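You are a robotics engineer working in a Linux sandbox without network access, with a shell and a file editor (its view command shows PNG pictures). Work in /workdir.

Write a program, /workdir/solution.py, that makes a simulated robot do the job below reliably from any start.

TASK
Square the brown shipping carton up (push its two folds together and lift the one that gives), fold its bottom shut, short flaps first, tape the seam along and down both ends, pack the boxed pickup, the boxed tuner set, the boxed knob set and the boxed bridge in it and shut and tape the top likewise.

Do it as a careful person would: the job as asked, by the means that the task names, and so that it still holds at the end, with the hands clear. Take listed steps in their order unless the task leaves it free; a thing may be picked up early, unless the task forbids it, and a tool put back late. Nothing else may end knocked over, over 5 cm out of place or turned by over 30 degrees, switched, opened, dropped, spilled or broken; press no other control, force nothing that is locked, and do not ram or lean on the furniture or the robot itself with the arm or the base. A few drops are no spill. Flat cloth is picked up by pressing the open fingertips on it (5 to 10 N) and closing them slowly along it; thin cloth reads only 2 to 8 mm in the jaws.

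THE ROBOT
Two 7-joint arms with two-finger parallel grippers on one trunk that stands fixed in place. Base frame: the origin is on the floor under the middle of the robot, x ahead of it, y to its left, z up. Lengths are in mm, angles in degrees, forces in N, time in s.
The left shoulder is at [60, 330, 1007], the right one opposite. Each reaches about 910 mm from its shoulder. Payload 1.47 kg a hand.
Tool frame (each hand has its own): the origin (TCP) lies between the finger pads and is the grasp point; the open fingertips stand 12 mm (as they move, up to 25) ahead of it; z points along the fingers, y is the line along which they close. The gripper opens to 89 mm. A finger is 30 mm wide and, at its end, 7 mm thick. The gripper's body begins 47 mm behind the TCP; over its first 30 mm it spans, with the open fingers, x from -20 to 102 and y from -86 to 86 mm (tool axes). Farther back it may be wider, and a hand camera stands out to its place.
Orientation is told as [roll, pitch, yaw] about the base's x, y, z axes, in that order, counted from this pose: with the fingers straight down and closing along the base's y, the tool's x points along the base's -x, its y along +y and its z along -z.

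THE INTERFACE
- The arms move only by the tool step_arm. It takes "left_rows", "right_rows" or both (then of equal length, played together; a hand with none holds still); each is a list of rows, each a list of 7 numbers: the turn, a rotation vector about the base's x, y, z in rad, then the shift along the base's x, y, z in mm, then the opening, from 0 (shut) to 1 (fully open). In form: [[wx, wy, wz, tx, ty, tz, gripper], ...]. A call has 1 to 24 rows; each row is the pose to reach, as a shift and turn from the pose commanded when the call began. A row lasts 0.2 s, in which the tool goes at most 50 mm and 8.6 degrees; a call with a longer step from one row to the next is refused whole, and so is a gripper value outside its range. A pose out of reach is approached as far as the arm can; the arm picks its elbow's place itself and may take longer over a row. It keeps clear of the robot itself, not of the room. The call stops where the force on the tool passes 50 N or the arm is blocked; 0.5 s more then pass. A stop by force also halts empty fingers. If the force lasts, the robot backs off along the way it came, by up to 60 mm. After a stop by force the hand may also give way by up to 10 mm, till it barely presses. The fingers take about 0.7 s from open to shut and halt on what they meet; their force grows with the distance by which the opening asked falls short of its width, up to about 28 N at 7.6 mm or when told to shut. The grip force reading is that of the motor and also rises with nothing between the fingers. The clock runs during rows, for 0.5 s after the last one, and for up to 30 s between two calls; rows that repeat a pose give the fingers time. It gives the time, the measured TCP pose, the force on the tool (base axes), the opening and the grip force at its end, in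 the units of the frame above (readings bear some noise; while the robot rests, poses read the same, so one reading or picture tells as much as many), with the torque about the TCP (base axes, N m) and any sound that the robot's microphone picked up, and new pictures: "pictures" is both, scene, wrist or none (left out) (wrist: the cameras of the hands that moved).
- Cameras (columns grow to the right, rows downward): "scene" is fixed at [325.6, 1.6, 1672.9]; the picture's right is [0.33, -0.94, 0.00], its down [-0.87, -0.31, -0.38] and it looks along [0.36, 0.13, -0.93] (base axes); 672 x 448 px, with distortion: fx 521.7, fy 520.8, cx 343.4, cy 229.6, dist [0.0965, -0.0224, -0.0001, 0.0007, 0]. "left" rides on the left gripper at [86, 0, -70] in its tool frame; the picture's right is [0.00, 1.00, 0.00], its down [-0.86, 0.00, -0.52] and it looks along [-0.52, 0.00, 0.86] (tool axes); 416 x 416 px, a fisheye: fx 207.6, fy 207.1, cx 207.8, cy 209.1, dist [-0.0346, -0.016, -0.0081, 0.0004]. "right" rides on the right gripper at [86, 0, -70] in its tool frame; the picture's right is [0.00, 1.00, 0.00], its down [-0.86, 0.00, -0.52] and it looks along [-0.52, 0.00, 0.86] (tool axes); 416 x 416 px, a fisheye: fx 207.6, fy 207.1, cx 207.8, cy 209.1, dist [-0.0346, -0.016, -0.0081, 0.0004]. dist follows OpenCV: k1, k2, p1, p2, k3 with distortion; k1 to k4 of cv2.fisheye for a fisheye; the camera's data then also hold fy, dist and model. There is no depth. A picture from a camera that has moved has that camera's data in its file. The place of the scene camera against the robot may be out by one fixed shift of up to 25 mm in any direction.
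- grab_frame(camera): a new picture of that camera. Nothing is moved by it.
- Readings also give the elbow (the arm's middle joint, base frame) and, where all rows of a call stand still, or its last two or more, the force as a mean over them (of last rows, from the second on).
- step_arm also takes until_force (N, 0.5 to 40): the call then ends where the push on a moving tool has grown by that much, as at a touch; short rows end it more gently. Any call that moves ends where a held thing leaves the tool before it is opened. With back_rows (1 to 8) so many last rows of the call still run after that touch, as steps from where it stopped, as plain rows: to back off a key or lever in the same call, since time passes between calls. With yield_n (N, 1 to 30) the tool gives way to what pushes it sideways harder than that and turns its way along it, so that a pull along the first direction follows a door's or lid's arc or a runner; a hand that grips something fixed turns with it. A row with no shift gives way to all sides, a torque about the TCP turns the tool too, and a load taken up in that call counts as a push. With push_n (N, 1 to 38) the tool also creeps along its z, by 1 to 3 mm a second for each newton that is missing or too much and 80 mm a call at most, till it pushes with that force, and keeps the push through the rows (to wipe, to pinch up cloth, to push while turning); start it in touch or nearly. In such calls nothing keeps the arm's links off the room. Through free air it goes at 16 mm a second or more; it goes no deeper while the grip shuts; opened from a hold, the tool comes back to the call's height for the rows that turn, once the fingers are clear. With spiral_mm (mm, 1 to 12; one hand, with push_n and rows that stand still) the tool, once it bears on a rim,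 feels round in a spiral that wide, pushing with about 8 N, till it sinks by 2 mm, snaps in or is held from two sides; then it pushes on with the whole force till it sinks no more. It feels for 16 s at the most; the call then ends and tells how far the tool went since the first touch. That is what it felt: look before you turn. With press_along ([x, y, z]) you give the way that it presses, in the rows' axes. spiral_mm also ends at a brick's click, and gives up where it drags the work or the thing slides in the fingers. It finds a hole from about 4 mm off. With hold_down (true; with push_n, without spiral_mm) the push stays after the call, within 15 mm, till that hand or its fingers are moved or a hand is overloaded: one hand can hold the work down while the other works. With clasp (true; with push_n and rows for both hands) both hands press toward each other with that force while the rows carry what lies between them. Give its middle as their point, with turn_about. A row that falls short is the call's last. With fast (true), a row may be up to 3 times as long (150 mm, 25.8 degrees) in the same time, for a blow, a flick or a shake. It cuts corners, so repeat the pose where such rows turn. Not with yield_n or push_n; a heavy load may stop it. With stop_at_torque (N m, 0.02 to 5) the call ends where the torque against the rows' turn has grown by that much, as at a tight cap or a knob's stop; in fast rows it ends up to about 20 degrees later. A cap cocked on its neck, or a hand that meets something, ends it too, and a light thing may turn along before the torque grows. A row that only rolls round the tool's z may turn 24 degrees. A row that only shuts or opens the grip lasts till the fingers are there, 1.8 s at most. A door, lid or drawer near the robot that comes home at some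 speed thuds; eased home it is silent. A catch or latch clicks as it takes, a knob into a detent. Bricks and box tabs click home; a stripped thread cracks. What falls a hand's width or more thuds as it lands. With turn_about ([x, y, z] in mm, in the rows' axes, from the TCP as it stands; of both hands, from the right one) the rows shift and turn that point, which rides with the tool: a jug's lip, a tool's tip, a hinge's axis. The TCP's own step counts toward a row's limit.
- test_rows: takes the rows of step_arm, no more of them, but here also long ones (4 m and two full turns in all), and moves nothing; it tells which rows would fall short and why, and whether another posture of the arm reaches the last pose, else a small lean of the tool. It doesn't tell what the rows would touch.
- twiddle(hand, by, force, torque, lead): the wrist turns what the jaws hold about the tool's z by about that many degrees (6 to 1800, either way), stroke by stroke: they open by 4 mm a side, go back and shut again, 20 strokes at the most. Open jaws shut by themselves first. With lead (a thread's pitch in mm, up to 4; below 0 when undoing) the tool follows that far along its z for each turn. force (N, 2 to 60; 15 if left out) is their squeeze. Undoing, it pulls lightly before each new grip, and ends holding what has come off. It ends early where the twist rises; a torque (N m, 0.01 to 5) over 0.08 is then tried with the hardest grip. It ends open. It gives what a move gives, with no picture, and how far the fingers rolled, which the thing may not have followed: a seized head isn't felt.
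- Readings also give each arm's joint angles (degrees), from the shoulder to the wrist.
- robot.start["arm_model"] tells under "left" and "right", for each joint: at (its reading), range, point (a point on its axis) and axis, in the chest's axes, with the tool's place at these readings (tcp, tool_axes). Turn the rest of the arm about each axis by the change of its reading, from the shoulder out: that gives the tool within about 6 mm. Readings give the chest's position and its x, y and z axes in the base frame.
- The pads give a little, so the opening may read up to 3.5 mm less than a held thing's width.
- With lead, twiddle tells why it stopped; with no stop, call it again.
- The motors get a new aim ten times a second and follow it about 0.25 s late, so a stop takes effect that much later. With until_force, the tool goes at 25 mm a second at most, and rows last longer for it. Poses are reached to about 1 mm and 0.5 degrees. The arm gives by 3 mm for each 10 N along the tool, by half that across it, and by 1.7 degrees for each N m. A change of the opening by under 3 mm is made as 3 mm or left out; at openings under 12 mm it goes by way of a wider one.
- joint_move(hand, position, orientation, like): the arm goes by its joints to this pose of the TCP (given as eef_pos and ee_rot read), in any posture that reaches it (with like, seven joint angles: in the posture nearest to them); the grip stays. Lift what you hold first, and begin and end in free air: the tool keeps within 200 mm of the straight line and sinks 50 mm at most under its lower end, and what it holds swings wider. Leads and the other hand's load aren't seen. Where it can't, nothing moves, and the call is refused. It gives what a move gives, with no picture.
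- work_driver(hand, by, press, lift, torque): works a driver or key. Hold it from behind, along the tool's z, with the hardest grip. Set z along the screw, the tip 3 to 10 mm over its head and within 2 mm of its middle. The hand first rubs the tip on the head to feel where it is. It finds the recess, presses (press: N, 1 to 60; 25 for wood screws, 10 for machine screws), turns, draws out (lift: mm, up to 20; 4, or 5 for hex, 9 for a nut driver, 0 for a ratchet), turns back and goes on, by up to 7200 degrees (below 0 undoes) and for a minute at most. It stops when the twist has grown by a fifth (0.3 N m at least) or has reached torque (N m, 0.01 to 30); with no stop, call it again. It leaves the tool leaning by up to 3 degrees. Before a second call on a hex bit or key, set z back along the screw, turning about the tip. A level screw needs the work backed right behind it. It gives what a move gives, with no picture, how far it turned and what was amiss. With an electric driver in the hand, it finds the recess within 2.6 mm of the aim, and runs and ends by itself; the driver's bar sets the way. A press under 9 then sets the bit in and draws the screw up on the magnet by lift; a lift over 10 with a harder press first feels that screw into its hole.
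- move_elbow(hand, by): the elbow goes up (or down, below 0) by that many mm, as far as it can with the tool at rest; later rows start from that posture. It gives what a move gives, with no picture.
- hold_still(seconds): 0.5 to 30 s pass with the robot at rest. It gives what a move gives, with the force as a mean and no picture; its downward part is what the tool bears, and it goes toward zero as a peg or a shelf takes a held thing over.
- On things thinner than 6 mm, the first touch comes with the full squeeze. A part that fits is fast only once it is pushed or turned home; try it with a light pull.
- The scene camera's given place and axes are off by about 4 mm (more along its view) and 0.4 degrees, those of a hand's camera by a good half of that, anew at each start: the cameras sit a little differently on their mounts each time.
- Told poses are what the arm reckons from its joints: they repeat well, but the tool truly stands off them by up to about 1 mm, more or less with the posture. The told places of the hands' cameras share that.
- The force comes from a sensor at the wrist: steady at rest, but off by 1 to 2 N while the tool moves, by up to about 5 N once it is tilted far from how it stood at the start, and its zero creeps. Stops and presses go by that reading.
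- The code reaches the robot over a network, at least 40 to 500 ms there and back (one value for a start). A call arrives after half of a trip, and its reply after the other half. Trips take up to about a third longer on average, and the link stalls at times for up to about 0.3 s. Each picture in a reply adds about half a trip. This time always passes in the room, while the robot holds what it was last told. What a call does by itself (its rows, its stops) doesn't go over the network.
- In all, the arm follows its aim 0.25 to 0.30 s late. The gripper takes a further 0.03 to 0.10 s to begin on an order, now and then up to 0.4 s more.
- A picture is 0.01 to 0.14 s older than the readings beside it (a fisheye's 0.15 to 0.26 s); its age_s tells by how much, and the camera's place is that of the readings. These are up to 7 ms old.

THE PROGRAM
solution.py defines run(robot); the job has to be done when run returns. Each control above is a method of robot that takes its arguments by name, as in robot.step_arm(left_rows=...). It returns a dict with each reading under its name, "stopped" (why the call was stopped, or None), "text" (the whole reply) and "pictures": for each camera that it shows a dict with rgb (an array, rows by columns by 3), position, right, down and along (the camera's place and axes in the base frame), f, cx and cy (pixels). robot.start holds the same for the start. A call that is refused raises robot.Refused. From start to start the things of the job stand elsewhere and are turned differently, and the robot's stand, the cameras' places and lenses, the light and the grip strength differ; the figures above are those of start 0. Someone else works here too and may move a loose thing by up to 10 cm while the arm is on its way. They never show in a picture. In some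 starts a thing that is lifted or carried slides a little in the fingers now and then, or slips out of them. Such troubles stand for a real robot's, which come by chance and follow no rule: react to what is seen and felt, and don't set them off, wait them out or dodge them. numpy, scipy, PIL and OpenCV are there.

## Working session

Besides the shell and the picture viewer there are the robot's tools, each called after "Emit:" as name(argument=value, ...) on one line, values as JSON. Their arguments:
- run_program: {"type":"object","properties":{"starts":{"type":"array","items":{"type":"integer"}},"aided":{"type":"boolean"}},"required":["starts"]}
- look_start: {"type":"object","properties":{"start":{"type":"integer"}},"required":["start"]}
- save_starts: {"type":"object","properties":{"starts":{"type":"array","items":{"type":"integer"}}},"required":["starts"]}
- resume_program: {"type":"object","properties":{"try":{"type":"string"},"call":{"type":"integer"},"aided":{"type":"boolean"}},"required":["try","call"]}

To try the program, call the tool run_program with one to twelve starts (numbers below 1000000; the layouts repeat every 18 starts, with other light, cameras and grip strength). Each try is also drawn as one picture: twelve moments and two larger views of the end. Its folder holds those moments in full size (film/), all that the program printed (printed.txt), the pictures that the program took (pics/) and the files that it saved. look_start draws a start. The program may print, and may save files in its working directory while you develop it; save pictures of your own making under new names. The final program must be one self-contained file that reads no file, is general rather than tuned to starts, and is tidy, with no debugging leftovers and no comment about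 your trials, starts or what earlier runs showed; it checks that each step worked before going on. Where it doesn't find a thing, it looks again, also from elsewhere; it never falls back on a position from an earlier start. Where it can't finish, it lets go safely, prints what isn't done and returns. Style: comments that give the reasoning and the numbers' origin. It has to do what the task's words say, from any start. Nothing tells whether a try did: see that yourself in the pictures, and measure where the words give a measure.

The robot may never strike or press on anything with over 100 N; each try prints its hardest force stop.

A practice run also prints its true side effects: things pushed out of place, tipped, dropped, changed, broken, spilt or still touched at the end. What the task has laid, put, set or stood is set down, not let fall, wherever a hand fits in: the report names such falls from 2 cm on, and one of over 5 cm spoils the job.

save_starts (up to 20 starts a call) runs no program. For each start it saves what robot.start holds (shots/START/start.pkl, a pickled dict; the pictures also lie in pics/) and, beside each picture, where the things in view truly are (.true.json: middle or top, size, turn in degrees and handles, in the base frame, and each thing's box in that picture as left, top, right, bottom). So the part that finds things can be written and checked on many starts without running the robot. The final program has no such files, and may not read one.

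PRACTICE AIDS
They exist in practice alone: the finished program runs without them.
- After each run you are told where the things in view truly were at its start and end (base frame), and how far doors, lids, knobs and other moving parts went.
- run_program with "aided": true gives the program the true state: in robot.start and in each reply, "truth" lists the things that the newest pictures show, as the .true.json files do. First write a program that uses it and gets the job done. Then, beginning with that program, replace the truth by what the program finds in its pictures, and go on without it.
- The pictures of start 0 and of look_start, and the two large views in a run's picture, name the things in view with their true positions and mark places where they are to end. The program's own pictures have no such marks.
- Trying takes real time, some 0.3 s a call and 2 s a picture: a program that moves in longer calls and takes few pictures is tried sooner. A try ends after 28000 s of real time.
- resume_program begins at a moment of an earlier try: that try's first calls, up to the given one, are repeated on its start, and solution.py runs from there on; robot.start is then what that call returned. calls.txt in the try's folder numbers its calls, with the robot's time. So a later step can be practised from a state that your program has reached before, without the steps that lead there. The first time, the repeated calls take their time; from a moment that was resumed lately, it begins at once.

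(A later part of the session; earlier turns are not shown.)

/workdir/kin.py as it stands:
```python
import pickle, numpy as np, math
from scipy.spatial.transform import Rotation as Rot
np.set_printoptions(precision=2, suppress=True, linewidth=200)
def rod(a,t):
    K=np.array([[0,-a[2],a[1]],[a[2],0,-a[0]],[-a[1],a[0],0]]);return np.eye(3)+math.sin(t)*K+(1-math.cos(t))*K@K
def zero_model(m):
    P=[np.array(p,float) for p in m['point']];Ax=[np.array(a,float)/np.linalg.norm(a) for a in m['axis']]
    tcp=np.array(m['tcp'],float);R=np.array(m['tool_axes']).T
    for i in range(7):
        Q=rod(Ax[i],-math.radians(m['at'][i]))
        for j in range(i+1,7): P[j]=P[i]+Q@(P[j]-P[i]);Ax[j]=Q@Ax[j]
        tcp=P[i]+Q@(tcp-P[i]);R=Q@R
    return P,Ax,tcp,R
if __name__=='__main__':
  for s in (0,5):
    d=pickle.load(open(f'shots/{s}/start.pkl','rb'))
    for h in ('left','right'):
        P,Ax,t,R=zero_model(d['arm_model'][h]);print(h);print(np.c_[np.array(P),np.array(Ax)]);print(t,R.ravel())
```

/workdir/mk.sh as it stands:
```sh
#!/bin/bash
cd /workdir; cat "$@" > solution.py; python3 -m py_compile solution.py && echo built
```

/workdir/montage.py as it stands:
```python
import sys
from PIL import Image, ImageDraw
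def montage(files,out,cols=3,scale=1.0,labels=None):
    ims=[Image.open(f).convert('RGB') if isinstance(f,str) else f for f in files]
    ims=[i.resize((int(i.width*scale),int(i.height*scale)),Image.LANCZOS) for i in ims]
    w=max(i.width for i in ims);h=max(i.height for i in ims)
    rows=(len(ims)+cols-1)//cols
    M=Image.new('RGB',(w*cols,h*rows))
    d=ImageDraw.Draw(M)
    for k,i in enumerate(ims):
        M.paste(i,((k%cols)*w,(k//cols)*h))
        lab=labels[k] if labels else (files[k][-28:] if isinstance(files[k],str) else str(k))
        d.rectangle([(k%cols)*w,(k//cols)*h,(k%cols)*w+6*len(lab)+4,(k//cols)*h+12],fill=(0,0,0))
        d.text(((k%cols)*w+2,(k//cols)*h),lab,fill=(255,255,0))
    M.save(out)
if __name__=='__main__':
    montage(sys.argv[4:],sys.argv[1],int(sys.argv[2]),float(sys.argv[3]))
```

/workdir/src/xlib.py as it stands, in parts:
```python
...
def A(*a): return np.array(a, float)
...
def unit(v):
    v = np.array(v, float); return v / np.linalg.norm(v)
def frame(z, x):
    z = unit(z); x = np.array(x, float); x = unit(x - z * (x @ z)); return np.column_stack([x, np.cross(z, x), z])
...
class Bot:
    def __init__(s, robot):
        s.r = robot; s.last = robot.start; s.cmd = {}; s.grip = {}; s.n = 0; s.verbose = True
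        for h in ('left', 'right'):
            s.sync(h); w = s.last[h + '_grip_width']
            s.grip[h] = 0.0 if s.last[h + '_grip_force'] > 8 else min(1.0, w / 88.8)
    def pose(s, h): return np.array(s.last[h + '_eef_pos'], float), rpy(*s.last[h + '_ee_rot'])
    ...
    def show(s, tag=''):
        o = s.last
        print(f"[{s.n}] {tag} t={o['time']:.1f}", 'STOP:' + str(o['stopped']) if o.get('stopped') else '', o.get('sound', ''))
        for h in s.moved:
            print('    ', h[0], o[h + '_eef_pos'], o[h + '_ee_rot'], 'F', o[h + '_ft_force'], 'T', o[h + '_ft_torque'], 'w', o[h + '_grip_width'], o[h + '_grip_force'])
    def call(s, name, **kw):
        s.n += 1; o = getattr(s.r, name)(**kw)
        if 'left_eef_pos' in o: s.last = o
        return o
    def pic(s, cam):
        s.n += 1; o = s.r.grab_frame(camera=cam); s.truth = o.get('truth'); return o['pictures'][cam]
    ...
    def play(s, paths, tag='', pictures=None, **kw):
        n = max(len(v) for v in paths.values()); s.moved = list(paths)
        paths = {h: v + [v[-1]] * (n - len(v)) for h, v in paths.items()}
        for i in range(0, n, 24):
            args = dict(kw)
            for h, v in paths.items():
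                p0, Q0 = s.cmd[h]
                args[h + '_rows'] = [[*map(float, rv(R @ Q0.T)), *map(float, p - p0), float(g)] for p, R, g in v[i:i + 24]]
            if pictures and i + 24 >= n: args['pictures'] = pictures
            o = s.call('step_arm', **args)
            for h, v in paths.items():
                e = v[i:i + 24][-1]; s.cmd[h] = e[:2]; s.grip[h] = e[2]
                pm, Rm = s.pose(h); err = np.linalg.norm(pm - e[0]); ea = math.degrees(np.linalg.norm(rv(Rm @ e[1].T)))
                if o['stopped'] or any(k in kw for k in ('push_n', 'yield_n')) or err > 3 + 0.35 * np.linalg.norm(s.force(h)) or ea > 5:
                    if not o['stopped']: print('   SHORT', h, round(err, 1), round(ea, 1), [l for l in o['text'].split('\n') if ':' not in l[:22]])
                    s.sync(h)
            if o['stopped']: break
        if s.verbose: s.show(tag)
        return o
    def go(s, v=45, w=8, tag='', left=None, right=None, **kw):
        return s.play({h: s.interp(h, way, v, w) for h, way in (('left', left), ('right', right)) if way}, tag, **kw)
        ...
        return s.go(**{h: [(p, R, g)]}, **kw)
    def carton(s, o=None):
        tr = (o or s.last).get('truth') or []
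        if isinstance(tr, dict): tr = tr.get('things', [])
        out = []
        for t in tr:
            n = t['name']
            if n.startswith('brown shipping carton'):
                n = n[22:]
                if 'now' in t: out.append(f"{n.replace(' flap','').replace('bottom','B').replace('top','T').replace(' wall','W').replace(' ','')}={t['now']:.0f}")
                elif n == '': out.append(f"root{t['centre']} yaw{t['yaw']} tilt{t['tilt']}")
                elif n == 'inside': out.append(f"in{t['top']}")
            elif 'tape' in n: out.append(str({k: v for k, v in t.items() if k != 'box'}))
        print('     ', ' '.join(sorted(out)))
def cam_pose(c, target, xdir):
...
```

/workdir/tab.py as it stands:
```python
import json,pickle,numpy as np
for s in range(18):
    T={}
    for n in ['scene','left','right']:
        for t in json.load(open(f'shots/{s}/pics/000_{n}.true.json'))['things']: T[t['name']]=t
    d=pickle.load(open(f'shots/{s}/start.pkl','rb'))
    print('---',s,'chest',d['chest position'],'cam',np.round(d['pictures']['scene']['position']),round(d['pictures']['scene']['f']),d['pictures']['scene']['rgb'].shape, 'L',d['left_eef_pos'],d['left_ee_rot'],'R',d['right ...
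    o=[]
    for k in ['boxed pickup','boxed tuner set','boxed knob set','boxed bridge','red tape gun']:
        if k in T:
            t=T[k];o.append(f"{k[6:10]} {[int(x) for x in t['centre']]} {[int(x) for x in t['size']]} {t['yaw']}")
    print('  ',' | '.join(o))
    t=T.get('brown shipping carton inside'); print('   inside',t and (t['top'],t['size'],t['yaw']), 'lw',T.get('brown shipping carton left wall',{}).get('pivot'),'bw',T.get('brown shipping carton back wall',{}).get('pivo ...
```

View /workdir/tmp/m1.png

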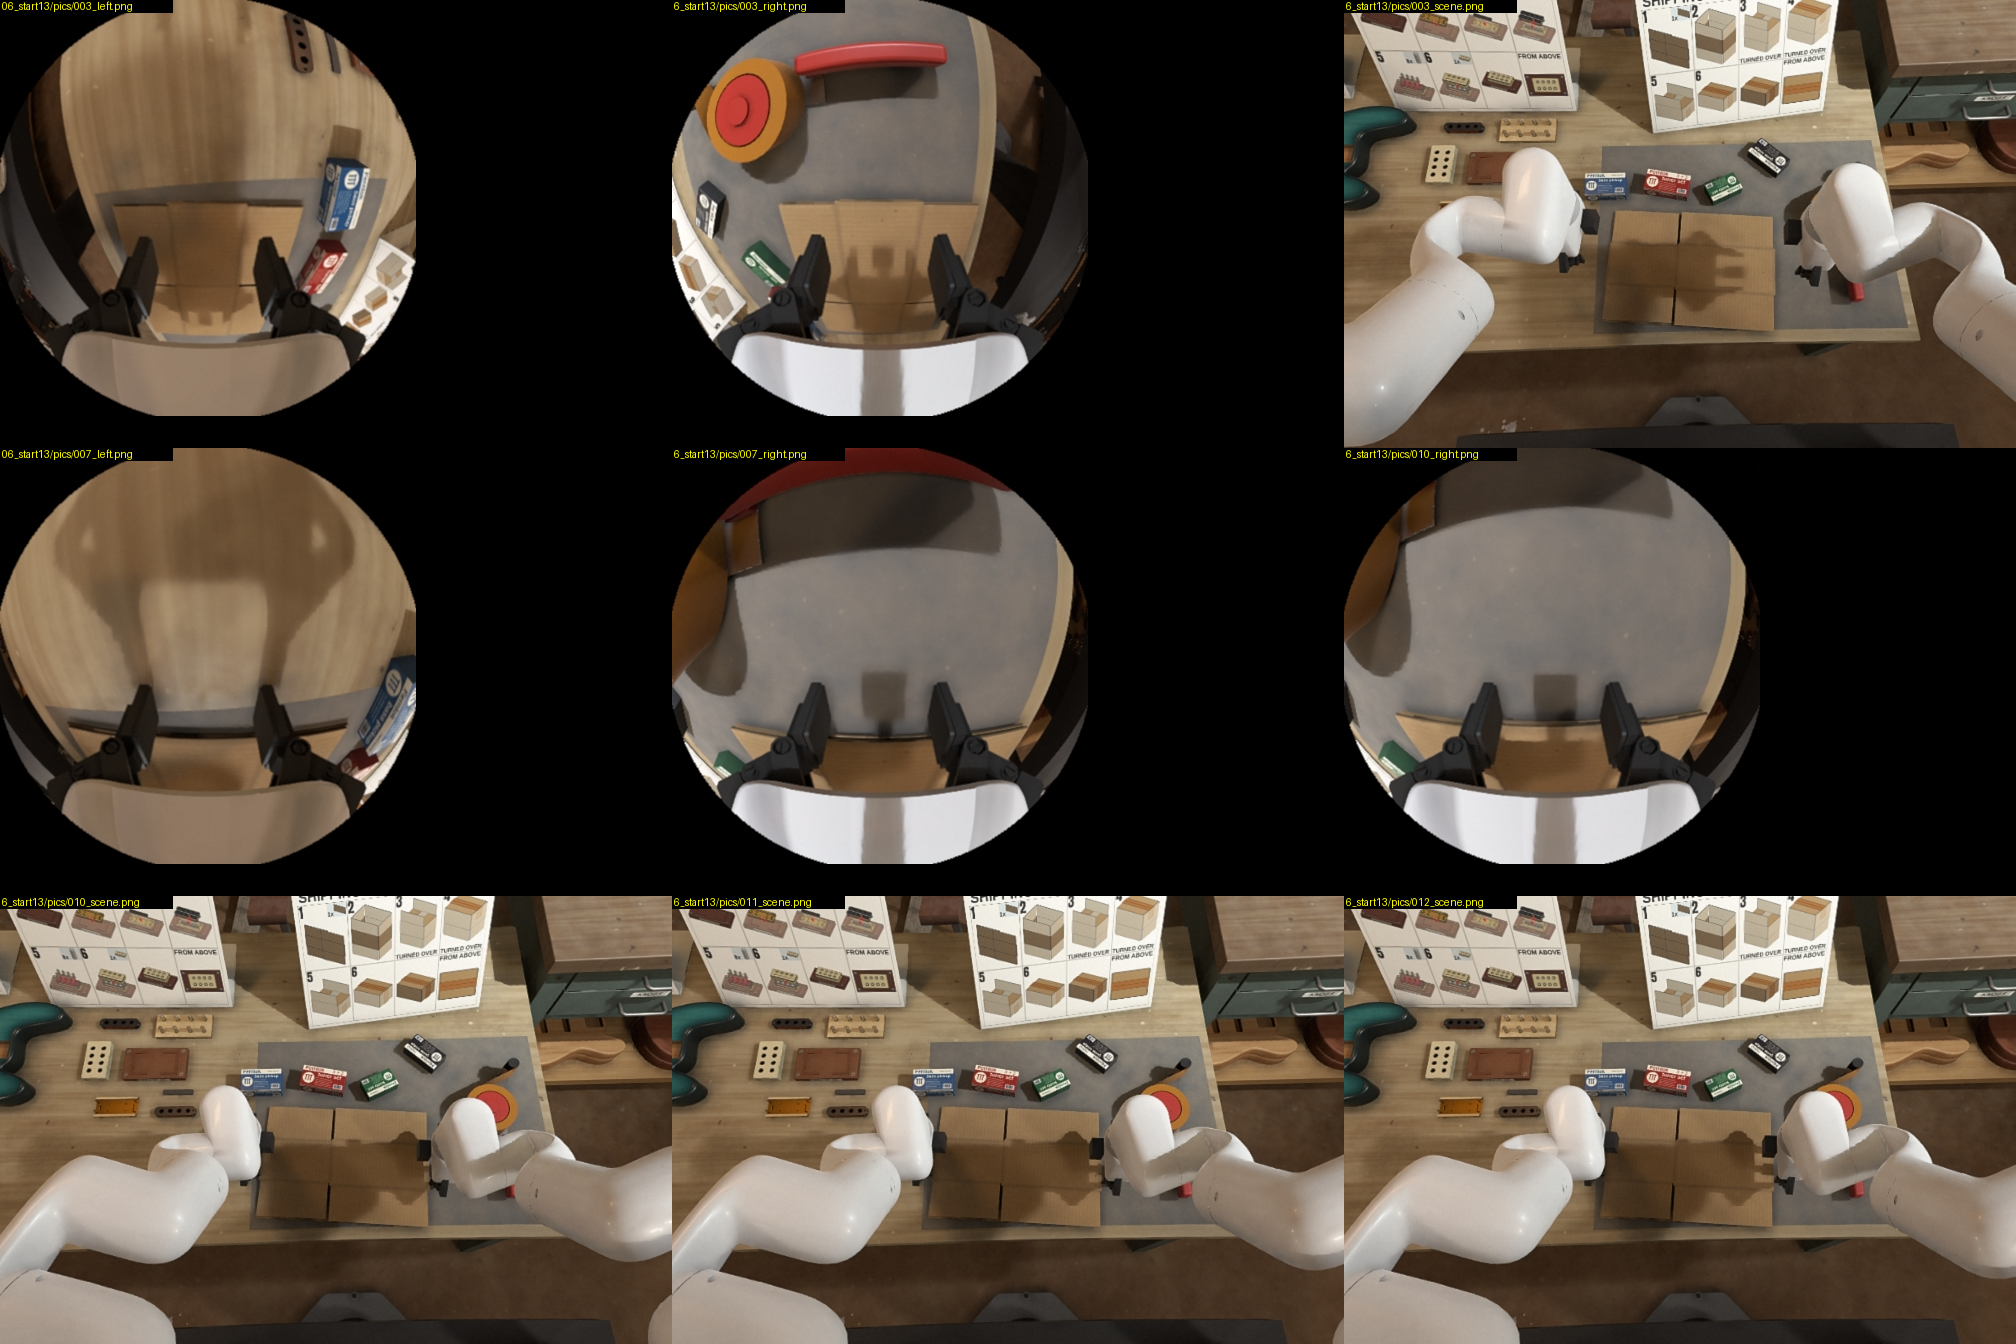

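```bash
cd /workdir; python3 - <<'E'
s=open('src/xlib.py').read()
s=s.replace("'STOP:' + str(o['stopped']) if","'STOP:' + str(o['stopped'])[:90] if")
s=s.replace("""        for h in s.moved:
            print('    ', h[0], o[h + '_eef_pos'], o[h + '_ee_rot'], 'F', o[h + '_ft_force'], 'T', o[h + '_ft_torque'], 'w', o[h + '_grip_width'], o[h + '_grip_force'])""",
"""        for h in s.moved:
            f = lambda v, n=1: ' '.join(f'{x:.{n}f}' for x in v)
            print(' ', h[0], f(o[h + '_eef_pos']), '|', f(o[h + '_ee_rot'], 0), '| F', f(o[h + '_ft_force']), '| w', o[h + '_grip_width'], end='')
        print()""")
s=s.replace("o.get('sound', ''))","' '.join(l for l in o['text'].split('\\n') if 'sound' in l or 'hear' in l), end='')")
s=s.replace("elif 'tape' in n: out.append(str({k: v for k, v in t.items() if k != 'box'}))","elif 'tape' in n and (gun or 'gun' not in n): out.append(str({k: v for k, v in t.items() if k != 'box'}))")
s=s.replace("def carton(s, o=None):","def carton(s, o=None, gun=False):")
s=s.replace("s.verbose = True","s.verbose = True; s.moved = ['left', 'right']")
s+='''
def tool(x, tilt=0):  # fingers down, camera towards x, hand leaning towards x by tilt
    x = unit(x); return frame(-Z * math.cos(math.radians(tilt)) - x * math.sin(math.radians(tilt)), x)
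def sind(a): return math.sin(math.radians(a))
def cosd(a): return math.cos(math.radians(a))
'''
open('src/xlib.py','w').write(s)
E
cat > src/e5.py <<'E'
def run(robot):
    b = Bot(robot)
    u = unit(A(0.08, 0.997, 0)); v = np.cross(u, Z)
    RL, RR = tool(u, 0), tool(-u, 0)
    b.go(right=[(b.cmd['right'][0] + 3 * u, RR)], left=[(None, None)])
    p0 = b.cmd['right'][0]
    for a0, a1 in [(0, 3), (3, 8), (8, 20), (20, 35), (35,50), (50, 65)]:
        way = [(p0 + 150 * (1 - cosd(a)) * u + 150 * sind(a) * Z, RR) for a in np.linspace(a0, a1, 6)[1:]]
        b.go(right=way, left=[(None, None)], pictures='scene'); b.carton()
E
./mk.sh src/xlib.py src/e5.py
```

```text
built
```

Emit:
resume_program(try="006_start13", call=8, aided=true)

```text
start 13: the program ran to its end; ended at 29 s after 7 calls; force stops 1, the hardest at 52 N; side effects: order right is still touched; order left is still touched; picture: runs/007_start13/film.png
truly, at the start (base frame, mm): boxed pickup middle [668.0, 209.0, 758.0], turned -90.0 degrees; brown shipping carton inside top [437.0, 99.0, 818.0], turned -95.0 degrees; boxed tuner set middle [670.0, 69.0, 757.0], turned -102.0 degrees; boxed knob set middle [658.0, -58.0, 755.0], turned 115.0 degrees; boxed bridge middle [736.0, -169.0, 754.0], turned 46.0 degrees; brown shipping carton left wall middle [484.0, 125.0, 748.0], turned to 2.0 degrees (shut 90.0, open 0.0); brown shipping carton left bottom flap middle [400.0, 133.0, 748.0], turned to 0.0 degrees (shut 90.0, open 0.0); brown shipping carton left top flap middle [569.0, 118.0, 748.0], turned to 0.0 degrees (shut 90.0, open 0.0); brown shipping carton back wall middle [469.0, -54.0, 751.0], turned to 178.0 degrees (shut 90.0, open 0.0); brown shipping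 carton front bottom flap middle [393.0, 103.0, 742.0], turned to 0.0 degrees (shut 90.0, open 0.0); brown shipping carton back bottom flap middle [381.0, -47.0, 751.0], turned to 0.0 degrees (shut 90.0, open 0.0); wound copper coil middle [605.0, 400.0, 746.0], turned -90.0 degrees; brown shipping carton front top flap middle [570.0, 88.0, 742.0], turned to 0.0 degrees (shut 90.0, open 0.0); brown shipping carton back top flap middle [558.0, -61.0, 751.0], turned to 0.0 degrees (shut 90.0, open 0.0); red tape gun middle [544.0, -301.0, 769.0], turned -1.0 degrees; flat ceramic magnet middle [655.0, 400.0, 743.0], turned -90.0 degrees
truly, at the end (base frame, mm): boxed pickup middle [668.0, 209.0, 758.0], turned -90.0 degrees; brown shipping carton inside top [444.0, 160.0, 850.0], turned -94.0 degrees; boxed tuner set middle [670.0, 69.0, 757.0], turned -102.0 degrees; boxed knob set middle [658.0, -58.0, 755.0], turned 115.0 degrees; boxed bridge middle [736.0, -169.0, 754.0], turned 46.0 degrees; brown shipping carton left wall middle [488.0, 161.0, 774.0], turned to 2.0 degrees (shut 90.0, open 0.0); brown shipping carton right wall middle [475.0, -37.0, 844.0], turned to 2.0 degrees (shut 90.0, open 0.0); brown shipping carton left bottom flap middle [404.0, 166.0, 774.0], turned to 0.0 degrees (shut 90.0, open 0.0); brown shipping carton left top flap middle [573.0, 155.0, 774.0], turned to 0.0 degrees (shut 90.0, open 0.0); brown shipping carton back wall middle [477.0, -6.0, 840.0], turned to 178.0 degrees (shut 90.0, open 0.0); brown shipping carton right bottom flap middle [391.0, -31.0, 844.0], turned to -0.0 degrees (shut 90.0, open 0.0); brown shipping carton right top flap middle [560.0, -42.0, 844.0], turned to -0.0 degrees (shut 90.0, open 0.0); brown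 shipping carton front bottom flap middle [398.0, 136.0, 779.0], turned to 0.0 degrees (shut 90.0, open 0.0); brown shipping carton front top flap middle [575.0, 125.0, 779.0], turned to 0.0 degrees (shut 90.0, open 0.0); brown shipping carton back bottom flap middle [389.0, 0.0, 840.0], turned to 0.0 degrees (shut 90.0, open 0.0); brown shipping carton back top flap middle [566.0, -12.0, 840.0], turned to 0.0 degrees (shut 90.0, open 0.0)
truly, parts that move: brown shipping carton left wall turns from 90 (shut) to 0 (open) degrees: 2 at the start, 2 to 2 on the way, 2 at the end; brown shipping carton left bottom flap turns from 90 (shut) to 0 (open) degrees: 0 at the start, 0 to 0 on the way, 0 at the end; brown shipping carton left top flap turns from 90 (shut) to 0 (open) degrees: 0 at the start, 0 to 0 on the way, 0 at the end; brown shipping carton back wall turns from 90 (shut) to 0 (open) degrees: 178 at the start, 178 to 178 on the way, 178 at the end; brown shipping carton front bottom flap turns from 90 (shut) to 0 (open) degrees: 0 at the start, 0 to 0 on the way, 0 at the end; brown shipping carton back bottom flap turns from 90 (shut) to 0 (open) degrees: 0 at the start, 0 to 0 on the way, 0 at the end; brown shipping carton front top flap turns from 90 (shut) to 0 (open) degrees: 0 at the start, 0 to 0 on the way, 0 at the end; brown shipping carton back top flap turns from 90 (shut) to 0 (open) degrees: 0 at the start, 0 to 0 on the way, 0 at the end
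[1]  t=19.0    l 491.6 220.0 764.5 | 0 0 -95 | F -0.1 2.9 0.2 | w 61.9  r 460.1 -168.1 763.7 | 0 0 85 | F -0.4 -3.7 0.5 | w 61.9
[2]  t=20.6    l 491.4 220.3 764.3 | 0 0 -95 | F 0.1 3.1 0.1 | w 61.9  r 459.7 -167.5 771.4 | 0 0 85 | F -0.1 -3.4 -0.5 | w 61.9
      backB=0 backT=0 backW=178 frontB=0 frontT=0 in[437.0, 106.0, 821.0] leftB=0 leftT=0 leftW=2 rightB=-0 rightT=-0 rightW=2
[3]  t=22.4    l 491.4 220.4 764.3 | 0 0 -95 | F 0.2 3.3 0.2 | w 61.9  r 459.9 -166.7 783.9 | 0 0 85 | F 0.0 -3.6 -0.4 | w 61.9
      backB=0 backT=0 backW=178 frontB=0 frontT=0 in[438.0, 109.0, 824.0] leftB=0 leftT=0 leftW=2 rightB=-0 rightT=-0 rightW=2
[4]  t=24.1    l 491.8 222.4 764.2 | 0 0 -95 | F 0.2 6.8 0.2 | w 61.9  r 460.0 -161.4 814.6 | 0 0 85 | F -0.3 -7.6 0.6 | w 61.9
      backB=0 backT=0 backW=178 frontB=0 frontT=0 in[438.0, 118.0, 832.0] leftB=0 leftT=0 leftW=2 rightB=-0 rightT=-0 rightW=2
   SHORT left 9.0 0.6 ["left joints allow a turn about the tool's z of: [320.0, -120.0]", "right joints allow a turn about the tool's z of: [50.0, -290.0]"]
   SHORT right 10.1 0.8 ["left joints allow a turn about the tool's z of: [320.0, -120.0]", "right joints allow a turn about the tool's z of: [50.0, -290.0]"]
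[5]  t=25.8    l 492.2 227.9 764.2 | -0 1 -95 | F 0.9 14.7 1.0 | w 61.9  r 462.0 -149.0 849.4 | 0 1 85 | F -1.4 -17.1 3.8 | w 61.9
      backB=0 backT=0 backW=178 frontB=0 frontT=0 in[440.0, 133.0, 841.0] leftB=0 leftT=0 leftW=2 rightB=-0 rightT=-0 rightW=2
[6]  t=27.5    l 493.5 240.8 764.1 | -0 2 -94 | F 3.0 33.7 2.4 | w 61.9  r 467.9 -126.1 881.9 | 0 1 86 | F -4.1 -42.0 14.4 | w 63.4
      backB=0 backT=0 backW=178 frontB=0 frontT=0 in[443.0, 155.0, 849.0] leftB=0 leftT=0 leftW=2 rightB=-0 rightT=-0 rightW=2
[7]  t=28.7 STOP:stopped in row 3 (right hand): the force on the tool passed its limit at 52 N (the reading   l 494.0 244.4 764.2 | -0 2 -94 | F 0.2 1.3 0.1 | w 61.9  r 469.7 -120.6 889.3 | 0 1 86 | F 0.3 -1.5 0.3 | w 61.9
      backB=0 backT=0 backW=178 frontB=0 frontT=0 in[444.0, 160.0, 850.0] leftB=0 leftT=0 leftW=2 rightB=-0 rightT=-0 rightW=2
```

```bash
cd /workdir; cat > src/e5.py <<'E'
def run(robot):
    b = Bot(robot)
    u = unit(A(0.08, 0.997, 0)); v = np.cross(u, Z)
    RL, RR = tool(u, 0), tool(-u, 0)
    b.nosync = True
    for d in (6, 4, 4, 4, 4):
        b.go(right=[(b.cmd['right'][0] + d * u, RR)], left=[(b.cmd['left'][0] - d * u, RL)], v=2, pictures='scene'); b.carton()
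    for d in (2, 3, 5, 10):
        b.go(right=[(b.cmd['right'][0] + d * Z, RR)], left=[(None, None)], v=2, pictures='scene'); b.carton()
    b.pic('left'); b.pic('right')
E
sed -i 's/err > 3 + 0.35 \* np.linalg.norm(s.force(h)) or ea > 5/err > 4 + 0.9 * np.linalg.norm(s.force(h)) or ea > 6/' src/xlib.py
sed -i "s/out.append(f\"{n.replace(' flap','').replace('bottom','B').replace('top','T').replace(' wall','W').replace(' ','')}={t\['now'\]:.0f}\")/out.append(f\"{n.replace(' flap','').replace('bottom','B').replace('top','T').replace(' wall','W').replace(' ','')}={t['now']:g}\")/" src/xlib.py
./mk.sh src/xlib.py src/e5.py
```

```text
built
```

Emit:
resume_program(try="006_start13", call=8, aided=true)

```text
start 13: the program ran to its end; ended at 29 s after 11 calls; force stops 0; side effects: order is still touched; order right is still touched; order back is still touched; order left is still touched; picture: runs/008_start13/film.png
truly, at the start (base frame, mm): boxed pickup middle [668.0, 209.0, 758.0], turned -90.0 degrees; brown shipping carton inside top [437.0, 99.0, 818.0], turned -95.0 degrees; boxed tuner set middle [670.0, 69.0, 757.0], turned -102.0 degrees; boxed knob set middle [658.0, -58.0, 755.0], turned 115.0 degrees; boxed bridge middle [736.0, -169.0, 754.0], turned 46.0 degrees; brown shipping carton left wall middle [484.0, 125.0, 748.0], turned to 2.0 degrees (shut 90.0, open 0.0); brown shipping carton left bottom flap middle [400.0, 133.0, 748.0], turned to 0.0 degrees (shut 90.0, open 0.0); brown shipping carton left top flap middle [569.0, 118.0, 748.0], turned to 0.0 degrees (shut 90.0, open 0.0); brown shipping carton back wall middle [469.0, -54.0, 751.0], turned to 178.0 degrees (shut 90.0, open 0.0); brown shipping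 carton front bottom flap middle [393.0, 103.0, 742.0], turned to 0.0 degrees (shut 90.0, open 0.0); brown shipping carton back bottom flap middle [381.0, -47.0, 751.0], turned to 0.0 degrees (shut 90.0, open 0.0); wound copper coil middle [605.0, 400.0, 746.0], turned -90.0 degrees; brown shipping carton front top flap middle [570.0, 88.0, 742.0], turned to 0.0 degrees (shut 90.0, open 0.0); brown shipping carton back top flap middle [558.0, -61.0, 751.0], turned to 0.0 degrees (shut 90.0, open 0.0); red tape gun middle [544.0, -301.0, 769.0], turned -1.0 degrees; flat ceramic magnet middle [655.0, 400.0, 743.0], turned -90.0 degrees
truly, at the end (base frame, mm): brown shipping carton middle [482.0, 100.0, 742.0], turned -95.0 degrees; boxed pickup middle [668.0, 209.0, 758.0], turned -90.0 degrees; brown shipping carton inside top [437.0, 103.0, 818.0], turned -95.0 degrees; boxed tuner set middle [670.0, 69.0, 757.0], turned -102.0 degrees; boxed knob set middle [658.0, -58.0, 755.0], turned 115.0 degrees; boxed bridge middle [736.0, -169.0, 754.0], turned 46.0 degrees; brown shipping carton left wall middle [484.0, 131.0, 757.0], turned to 8.4 degrees (shut 90.0, open 0.0); brown shipping carton right wall middle [467.0, -80.0, 753.0], turned to 8.4 degrees (shut 90.0, open 0.0); brown shipping carton back wall middle [470.0, -48.0, 768.0], turned to 171.6 degrees (shut 90.0, open 0.0); brown shipping carton left bottom flap middle [400.0, 138.0, 757.0], turned to 0.0 degrees (shut 90.0, open 0.0); brown shipping carton left top flap middle [569.0, 123.0, 757.0], turned to 0.0 degrees (shut 90.0, open 0.0); brown shipping carton right bottom flap middle [382.0, -72.0, 753.0], turned to -0.0 degrees (shut 90.0, open 0.0); brown shipping carton right top flap middle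 [552.0, -86.0, 753.0], turned to -0.0 degrees (shut 90.0, open 0.0); brown shipping carton back bottom flap middle [381.0, -41.0, 768.0], turned to 0.0 degrees (shut 90.0, open 0.0); brown shipping carton back top flap middle [558.0, -56.0, 768.0], turned to 0.0 degrees (shut 90.0, open 0.0); brown shipping carton front bottom flap middle [393.0, 107.0, 742.0], turned to 0.0 degrees (shut 90.0, open 0.0)
truly, parts that move: brown shipping carton left wall turns from 90 (shut) to 0 (open) degrees: 2 at the start, 2 to 8.4 on the way, 8.4 at the end; brown shipping carton left bottom flap turns from 90 (shut) to 0 (open) degrees: 0 at the start, 0 to 0 on the way, 0 at the end; brown shipping carton left top flap turns from 90 (shut) to 0 (open) degrees: 0 at the start, 0 to 0 on the way, 0 at the end; brown shipping carton back wall turns from 90 (shut) to 0 (open) degrees: 178 at the start, 171.6 to 178 on the way, 171.6 at the end; brown shipping carton front bottom flap turns from 90 (shut) to 0 (open) degrees: 0 at the start, 0 to 0 on the way, 0 at the end; brown shipping carton back bottom flap turns from 90 (shut) to 0 (open) degrees: 0 at the start, 0 to 0 on the way, 0 at the end; brown shipping carton front top flap turns from 90 (shut) to 0 (open) degrees: 0 at the start, 0 to 0 on the way, 0 at the end; brown shipping carton back top flap turns from 90 (shut) to 0 (open) degrees: 0 at the start, 0 to 0 on the way, 0 at the end
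 2.7 | w 61.9
      backB=0 backT=0 backW=178 frontB=0 in[437.0, 103.0, 819.0] leftB=0 leftT=0 leftW=2 rightB=-0 rightT=-0 rightW=2 root[482.0, 99.0, 742.0] yaw-95.0 tilt0
[2]  t=20.5    l 491.4 218.4 764.8 | -0 1 -95 | F 1.2 15.7 2.2 | w 61.9  r 460.2 -168.8 763.5 | 0 1 85 | F -1.3 -15.8 3.5 | w 61.9
      backB=0 backT=0 backW=178 frontB=0 in[437.0, 103.0, 819.0] leftB=0 leftT=0 leftW=2 rightB=-0 rightT=-0 rightW=2 root[482.0, 99.0, 742.0] yaw-95.0 tilt0
[3]  t=21.6    l 491.5 218.3 765.1 | -0 1 -94 | F 0.9 21.4 3.5 | w 61.9  r 460.3 -168.7 763.4 | 0 1 85 | F -1.8 -22.3 5.5 | w 62.3
      backB=0 backT=0 backW=178 frontB=0 in[437.0, 103.0, 819.0] leftB=0 leftT=0 leftW=2 rightB=-0 rightT=-0 rightW=2 root[482.0, 99.0, 742.0] yaw-95.0 tilt0
[4]  t=22.7    l 491.6 218.2 764.8 | -0 1 -94 | F 0.8 27.3 4.6 | w 61.9  r 460.4 -168.6 763.5 | 1 1 85 | F -3.7 -28.8 6.9 | w 62.3
      backB=0 backT=0 backW=178 frontB=0 in[437.0, 103.0, 819.0] leftB=0 leftT=0 leftW=2 rightB=-0 rightT=-0 rightW=2 root[482.0, 99.0, 742.0] yaw-95.0 tilt0
[5]  t=23.8    l 491.7 218.1 764.8 | -0 2 -94 | F 0.9 33.3 6.0 | w 62.3  r 460.3 -168.5 763.5 | 1 1 85 | F -4.8 -35.3 9.0 | w 62.6
      backB=0 backT=0 backW=178 frontB=0 in[437.0, 103.0, 819.0] leftB=0 leftT=0 leftW=2 rightB=-0 rightT=-0 rightW=2 root[482.0, 99.0, 742.0] yaw-95.0 tilt0
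[6]  t=24.7    l 491.8 218.1 764.7 | -0 2 -94 | F 1.3 33.3 5.7 | w 62.3  r 460.1 -168.5 763.6 | 1 1 85 | F -3.2 -34.7 5.6 | w 62.3
      backB=0 backT=0 backW=178 frontB=0 in[437.0, 103.0, 818.0] leftB=0 leftT=0 leftW=2 rightB=-0 rightT=-0 rightW=2 root[482.0, 100.0, 742.0] yaw-95.0 tilt0
[7]  t=25.8    l 491.9 218.2 764.7 | -0 2 -95 | F 1.0 33.3 5.9 | w 62.3  r 459.9 -168.3 763.8 | 1 2 85 | F -2.2 -33.5 0.3 | w 62.3
      backB=0 backT=0 backW=178 frontB=0 in[437.0, 103.0, 818.0] leftB=0 leftT=0 leftW=2 rightB=-0 rightT=-0 rightW=2 root[482.0, 100.0, 742.0] yaw-95.0 tilt0
[8]  t=27.1    l 491.9 218.2 764.7 | -0 2 -95 | F 1.3 33.5 5.8 | w 62.3  r 459.5 -168.0 768.7 | 1 2 85 | F -2.8 -33.6 1.0 | w 61.9
      backB=0 backT=0 backW=176.1 frontB=0 in[437.0, 103.0, 818.0] leftB=0 leftT=0 leftW=3.9 rightB=-0 rightT=-0 rightW=3.9 root[482.0, 100.0, 742.0] yaw-95.0 tilt0
[9]  t=28.9    l 491.9 218.2 764.7 | -0 2 -95 | F 1.5 33.2 5.7 | w 62.3  r 459.9 -166.9 780.4 | 1 2 85 | F -1.8 -32.4 2.6 | w 61.9
      backB=0 backT=0 backW=171.6 frontB=0 in[437.0, 103.0, 818.0] leftB=0 leftT=0 leftW=8.4 rightB=-0 rightT=-0 rightW=8.4 root[482.0, 100.0, 742.0] yaw-95.0 tilt0
```

```bash
cd /workdir; python3 - <<'E'
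s=open('src/xlib.py').read()
s=s.replace("print('     ', ' '.join(sorted(out)))","""out = [x for x in out if not x.startswith(('backW', 'in['))]
        if any(x.startswith('leftW') for x in out): out = [x for x in out if not x.startswith('rightW')]
        print('     ', ' '.join(sorted(x for x in out if not x.endswith(('=0', '=-0')))))""")
open('src/xlib.py','w').write(s)
E
cat > src/e5.py <<'E'
def run(robot):
    b = Bot(robot)
    u = unit(A(0.08, 0.997, 0)); v = np.cross(u, Z)
    RL, RR = tool(u, 0), tool(-u, 0)
    l0, r0 = b.cmd['left'][0], b.cmd['right'][0]
    def arc(a, pre, drop=0): return r0 + (150 * (cosd(2) - cosd(a)) + pre) * u + (150 * (sind(a) - sind(2)) - drop) * Z
    b.go(right=[(arc(2, 18), RR)], left=[(l0 - 18 * u, RL)], v=3)
    b.go(right=[(arc(10, 18, -3), RR)], left=[(None, None)], v=3, pictures='scene'); b.carton()
    b.go(right=[(arc(15, 6), RR)], left=[(l0 - 6 * u, RL)], v=3, pictures='scene'); b.carton()
    b.go(right=[(arc(25, 3), RR)], left=[(l0 - 3 * u, RL)], v=5, pictures='scene'); b.carton()
    b.go(right=[(arc(a, 3, (a - 25) * .2), RR) for a in range(28, 47, 3)], left=[(None, None)], pictures='scene'); b.carton()
    b.go(right=[(arc(a, 3, (a - 25) * .2), RR) for a in range(49, 71, 3)], left=[(None, None)], pictures='scene'); b.carton()
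    tipL = A(-15, 0, 21.5); RL2 = tool(u, 30)
    c = l0 + RL @ tipL
    b.go(left=[(c + 15 * Z + 2 * u - RL2 @ tipL, RL2)], right=[(None, None)], w=4, pictures='scene'); b.carton()
    b.go(right=[(arc(a, 3, 10), RR) for a in range(73, 92, 3)], left=[(None, None)], pictures='both'); b.carton()
    b.go(right=[(arc(a, 3, 10), RR) for a in range(88, 59, -4)], left=[(None, None)], pictures='scene'); b.carton()
    b.go(right=[(arc(60, -50, 10), RR)], left=[(None, None)], pictures='scene'); b.carton()
    b.call('hold_still', seconds=10); b.pic('scene'); b.carton({'truth': b.truth})
E
./mk.sh src/xlib.py src/e5.py
```

```text
built
```

Emit:
resume_program(try="006_start13", call=8, aided=true)

```text
start 13: the program ran to its end; ended at 49 s after 12 calls; force stops 0; side effects: none; picture: runs/009_start13/film.png
truly, at the start (base frame, mm): boxed pickup middle [668.0, 209.0, 758.0], turned -90.0 degrees; brown shipping carton inside top [437.0, 99.0, 818.0], turned -95.0 degrees; boxed tuner set middle [670.0, 69.0, 757.0], turned -102.0 degrees; boxed knob set middle [658.0, -58.0, 755.0], turned 115.0 degrees; boxed bridge middle [736.0, -169.0, 754.0], turned 46.0 degrees; brown shipping carton left wall middle [484.0, 125.0, 748.0], turned to 2.0 degrees (shut 90.0, open 0.0); brown shipping carton left bottom flap middle [400.0, 133.0, 748.0], turned to 0.0 degrees (shut 90.0, open 0.0); brown shipping carton left top flap middle [569.0, 118.0, 748.0], turned to 0.0 degrees (shut 90.0, open 0.0); brown shipping carton back wall middle [469.0, -54.0, 751.0], turned to 178.0 degrees (shut 90.0, open 0.0); brown shipping carton front bottom flap middle [393.0, 103.0, 742.0], turned to 0.0 degrees (shut 90.0, open 0.0); brown shipping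 carton back bottom flap middle [381.0, -47.0, 751.0], turned to 0.0 degrees (shut 90.0, open 0.0); wound copper coil middle [605.0, 400.0, 746.0], turned -90.0 degrees; brown shipping carton front top flap middle [570.0, 88.0, 742.0], turned to 0.0 degrees (shut 90.0, open 0.0); brown shipping carton back top flap middle [558.0, -61.0, 751.0], turned to 0.0 degrees (shut 90.0, open 0.0); red tape gun middle [544.0, -301.0, 769.0], turned -1.0 degrees; flat ceramic magnet middle [655.0, 400.0, 743.0], turned -90.0 degrees
truly, at the end (base frame, mm): brown shipping carton middle [482.0, 106.0, 742.0], turned -95.0 degrees; boxed pickup middle [668.0, 209.0, 758.0], turned -90.0 degrees; brown shipping carton inside top [437.0, 109.0, 818.0], turned -95.0 degrees; boxed tuner set middle [670.0, 69.0, 757.0], turned -102.0 degrees; boxed knob set middle [658.0, -58.0, 755.0], turned 115.0 degrees; boxed bridge middle [736.0, -169.0, 754.0], turned 46.0 degrees; brown shipping carton left wall middle [485.0, 151.0, 789.0], turned to 35.7 degrees (shut 90.0, open 0.0); brown shipping carton left top flap middle [570.0, 144.0, 789.0], turned to 0.0 degrees (shut 90.0, open 0.0); brown shipping carton left bottom flap middle [401.0, 158.0, 789.0], turned to 0.0 degrees (shut 90.0, open 0.0); brown shipping carton right wall middle [468.0, -61.0, 786.0], turned to 35.7 degrees (shut 90.0, open 0.0); brown shipping carton back wall middle [472.0, -16.0, 833.0], turned to 144.3 degrees (shut 90.0, open 0.0); brown shipping carton right top flap middle [553.0, -68.0, 786.0], turned to -0.0 degrees (shut 90.0, open 0.0); brown shipping carton right bottom flap middle [383.0, -54.0, 786.0], turned to -0.0 degrees (shut 90.0, open 0.0); brown shipping carton front top flap middle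 [570.0, 99.0, 742.0], turned to 0.0 degrees (shut 90.0, open 0.0); brown shipping carton front bottom flap middle [393.0, 113.0, 742.0], turned to 0.2 degrees (shut 90.0, open 0.0); brown shipping carton back top flap middle [560.0, -23.0, 833.0], turned to 0.0 degrees (shut 90.0, open 0.0)
truly, parts that move: brown shipping carton left wall turns from 90 (shut) to 0 (open) degrees: 2 at the start, 2 to 94.4 on the way, 35.7 at the end; brown shipping carton left bottom flap turns from 90 (shut) to 0 (open) degrees: 0 at the start, 0 to 0 on the way, 0 at the end; brown shipping carton left top flap turns from 90 (shut) to 0 (open) degrees: 0 at the start, 0 to 0 on the way, 0 at the end; brown shipping carton back wall turns from 90 (shut) to 0 (open) degrees: 178 at the start, 85.6 to 178 on the way, 144.3 at the end; brown shipping carton front bottom flap turns from 90 (shut) to 0 (open) degrees: 0 at the start, 0 to 0.2 on the way, 0.2 at the end; brown shipping carton back bottom flap turns from 90 (shut) to 0 (open) degrees: 0 at the start, 0 to 0 on the way, 0 at the end; brown shipping carton front top flap turns from 90 (shut) to 0 (open) degrees: 0 at the start, 0 to 0 on the way, 0 at the end; brown shipping carton back top flap turns from 90 (shut) to 0 (open) degrees: 0 at the start, 0 to 0 on the way, 0 at the end
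[1]  t=20.0    l 491.4 218.2 764.5 | -0 1 -94 | F 1.3 27.2 4.3 | w 61.9  r 460.3 -168.8 763.5 | 1 1 85 | F -3.6 -28.7 6.6 | w 62.3
[2]  t=22.3    l 491.5 218.6 764.5 | -0 1 -95 | F 1.6 27.8 3.9 | w 61.9  r 459.7 -166.4 785.0 | 1 1 85 | F -2.2 -28.7 2.8 | w 61.9
      leftW=10.1 root[482.0, 99.0, 742.0] yaw-95.0 tilt0
[3]  t=24.0    l 491.6 219.5 764.2 | -0 0 -95 | F 0.1 11.2 2.1 | w 61.9  r 460.3 -164.6 795.3 | 1 0 85 | F -0.8 -10.5 0.3 | w 61.9
      frontB=0.1 leftW=14 root[482.0, 100.0, 742.0] yaw-95.0 tilt0
[4]  t=25.9    l 491.9 221.7 764.2 | -0 0 -95 | F 0.5 10.2 1.4 | w 61.9  r 460.5 -159.1 820.1 | 1 0 85 | F -1.1 -11.6 1.3 | w 61.9
      frontB=0.1 leftW=14.6 root[482.0, 102.0, 749.0] yaw-95.0 tilt4
[5]  t=28.0    l 491.3 219.0 763.5 | -0 0 -95 | F 0.3 5.9 -0.2 | w 61.9  r 464.0 -123.8 862.5 | 0 0 85 | F -0.7 -5.4 3.0 | w 62.3
      frontB=0.2 leftW=48.1 root[481.0, 98.0, 742.0] yaw-95.0 tilt0
[6]  t=30.3    l 492.1 222.1 765.0 | 0 -1 -94 | F 0.9 10.7 0.5 | w 61.9  r 468.6 -73.3 890.0 | 0 0 85 | F -1.4 -10.8 1.8 | w 61.9
      frontB=0.2 leftW=71.4 root[482.0, 96.0, 742.0] yaw-95.0 tilt0
[7]  t=32.6    l 492.6 229.7 769.1 | -0 -30 -95 | F -0.5 2.2 1.2 | w 61.9  r 467.9 -68.6 890.6 | 0 -0 85 | F -0.3 -2.6 0.6 | w 61.9
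      frontB=0.2 leftW=70 root[482.0, 103.0, 743.0] yaw-95.0 tilt1
[8]  t=34.7    l 492.8 229.7 769.2 | -0 -30 -95 | F 0.1 2.0 0.7 | w 61.9  r 471.9 -14.6 898.8 | 0 0 85 | F -0.1 -1.9 0.8 | w 61.9
      frontB=0.2 leftW=94.4 root[481.0, 97.0, 743.0] yaw-95.0 tilt1
[9]  t=37.1    l 492.7 229.1 769.1 | -0 -30 -95 | F -0.2 0.6 1.7 | w 61.9  r 466.0 -92.5 879.0 | 0 -0 85 | F -0.2 -0.9 0.2 | w 61.9
      frontB=0.2 leftW=59.8 root[482.0, 105.0, 742.0] yaw-95.0 tilt0
[10]  t=38.2    l 492.7 229.1 769.0 | -0 -30 -94 | F -0.1 -0.2 0.5 | w 61.9  r 461.5 -144.6 878.7 | 0 -0 86 | F -0.6 -0.2 0.3 | w 61.9
      frontB=0.2 leftW=35.7 root[482.0, 106.0, 742.0] yaw-95.0 tilt0
      frontB=0.2 leftW=35.7 root[482.0, 106.0, 742.0] yaw-95.0 tilt0
```

```bash
cd /workdir; cat > last.sh <<'E'
#!/bin/bash
ls -d /workdir/runs/*_start* | sort | tail -1
E
chmod +x last.sh; cat $(./last.sh)/printed.txt | cut -c1-220
```

```text
[1]  t=20.0    l 491.4 218.2 764.5 | -0 1 -94 | F 1.3 27.2 4.3 | w 61.9  r 460.3 -168.8 763.5 | 1 1 85 | F -3.6 -28.7 6.6 | w 62.3
[2]  t=22.3    l 491.5 218.6 764.5 | -0 1 -95 | F 1.6 27.8 3.9 | w 61.9  r 459.7 -166.4 785.0 | 1 1 85 | F -2.2 -28.7 2.8 | w 61.9
      leftW=10.1 root[482.0, 99.0, 742.0] yaw-95.0 tilt0
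[3]  t=24.0    l 491.6 219.5 764.2 | -0 0 -95 | F 0.1 11.2 2.1 | w 61.9  r 460.3 -164.6 795.3 | 1 0 85 | F -0.8 -10.5 0.3 | w 61.9
      frontB=0.1 leftW=14 root[482.0, 100.0, 742.0] yaw-95.0 tilt0
[4]  t=25.9    l 491.9 221.7 764.2 | -0 0 -95 | F 0.5 10.2 1.4 | w 61.9  r 460.5 -159.1 820.1 | 1 0 85 | F -1.1 -11.6 1.3 | w 61.9
      frontB=0.1 leftW=14.6 root[482.0, 102.0, 749.0] yaw-95.0 tilt4
[5]  t=28.0    l 491.3 219.0 763.5 | -0 0 -95 | F 0.3 5.9 -0.2 | w 61.9  r 464.0 -123.8 862.5 | 0 0 85 | F -0.7 -5.4 3.0 | w 62.3
      frontB=0.2 leftW=48.1 root[481.0, 98.0, 742.0] yaw-95.0 tilt0
[6]  t=30.3    l 492.1 222.1 765.0 | 0 -1 -94 | F 0.9 10.7 0.5 | w 61.9  r 468.6 -73.3 890.0 | 0 0 85 | F -1.4 -10.8 1.8 | w 61.9
      frontB=0.2 leftW=71.4 root[482.0, 96.0, 742.0] yaw-95.0 tilt0
[7]  t=32.6    l 492.6 229.7 769.1 | -0 -30 -95 | F -0.5 2.2 1.2 | w 61.9  r 467.9 -68.6 890.6 | 0 -0 85 | F -0.3 -2.6 0.6 | w 61.9
      frontB=0.2 leftW=70 root[482.0, 103.0, 743.0] yaw-95.0 tilt1
[8]  t=34.7    l 492.8 229.7 769.2 | -0 -30 -95 | F 0.1 2.0 0.7 | w 61.9  r 471.9 -14.6 898.8 | 0 0 85 | F -0.1 -1.9 0.8 | w 61.9
      frontB=0.2 leftW=94.4 root[481.0, 97.0, 743.0] yaw-95.0 tilt1
[9]  t=37.1    l 492.7 229.1 769.1 | -0 -30 -95 | F -0.2 0.6 1.7 | w 61.9  r 466.0 -92.5 879.0 | 0 -0 85 | F -0.2 -0.9 0.2 | w 61.9
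      frontB=0.2 leftW=59.8 root[482.0, 105.0, 742.0] yaw-95.0 tilt0
[10]  t=38.2    l 492.7 229.1 769.0 | -0 -30 -94 | F -0.1 -0.2 0.5 | w 61.9  r 461.5 -144.6 878.7 | 0 -0 86 | F -0.6 -0.2 0.3 | w 61.9
      frontB=0.2 leftW=35.7 root[482.0, 106.0, 742.0] yaw-95.0 tilt0
      frontB=0.2 leftW=35.7 root[482.0, 106.0, 742.0] yaw-95.0 tilt0
```

```bash
cd /workdir
cat > src/e5.py <<'E'
def run(robot):
    b = Bot(robot)
    u = unit(A(0.08, 0.997, 0)); v = np.cross(u, Z)
    RL, RR = tool(u, 0), tool(-u, 0)
    l0, r0 = b.cmd['left'][0], b.cmd['right'][0]
    H = r0 + 15 * u + 150 * u; H[2] = 743.5
    cpt = A(-15, 0, 21.5 - 7)     # contact point on the finger side
    def arc(a, pre, rad=150, lean=0, sh=0):
        R = tool(-u, -lean)
        return H + (-rad * cosd(a) + pre - sh) * u + rad * sind(a) * Z - R @ cpt, R
    b.go(right=[arc(2, 18)], left=[(l0 - 18 * u, RL)], v=3)
    b.go(right=[arc(a, p) for a, p in ((6, 18), (10, 18), (14, 16), (18, 13), (22, 10), (26, 8), (30, 6))],
         left=[(l0 - p * u, RL) for p in (18, 18, 16, 13, 10, 8, 6)], pictures='scene'); b.carton()
    b.go(right=[arc(a, 3, 150 - (a - 30) * .1) for a in range(34, 51, 4)], left=[(l0 - 3 * u, RL)], pictures='scene'); b.carton()
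    b.go(right=[arc(50, 3, 148, 0, s) for s in range(10, 91, 10)], left=[(l0 - (3 + s) * u, RL) for s in range(10, 91, 10)], pictures='scene'); b.carton()
    tipL = A(-15, 0, 21.5); RL2 = tool(u, 25)
    c = l0 + RL @ tipL - 90 * u
    b.go(left=[(c + 13 * Z - 3 * u - RL2 @ tipL, RL2)], right=[(None, None)], w=4)
    b.go(right=[arc(a, 3, 148, (a - 50), 90) for a in range(54, 99, 4)], left=[(None, None)], pictures='scene'); b.carton()
    b.go(left=[(b.cmd['left'][0] + 30 * u + 30 * Z, RL2), (b.cmd['left'][0] + 200 * u + 200 * Z, RL2)], right=[(None, None)], pictures='scene'); b.carton()
    b.go(right=[arc(a, 0, 148, 48, 90) for a in range(102, 123, 4)], pictures='scene'); b.carton()
    b.go(right=[arc(a, 0, 148, 48, 90) for a in range(126, 143, 4)], pictures='scene'); b.carton()
    b.go(right=[arc(a, 0, 152, 48, 90) for a in range(138, 109, -4)], pictures='scene'); b.carton()
    b.go(right=[arc(a, 0, 156, 48, 90) for a in range(106, 70, -4)] + [arc(70, -20, 200, 48, 90)], pictures='scene'); b.carton()
E
./mk.sh src/xlib.py src/e5.py
```

```text
built
```

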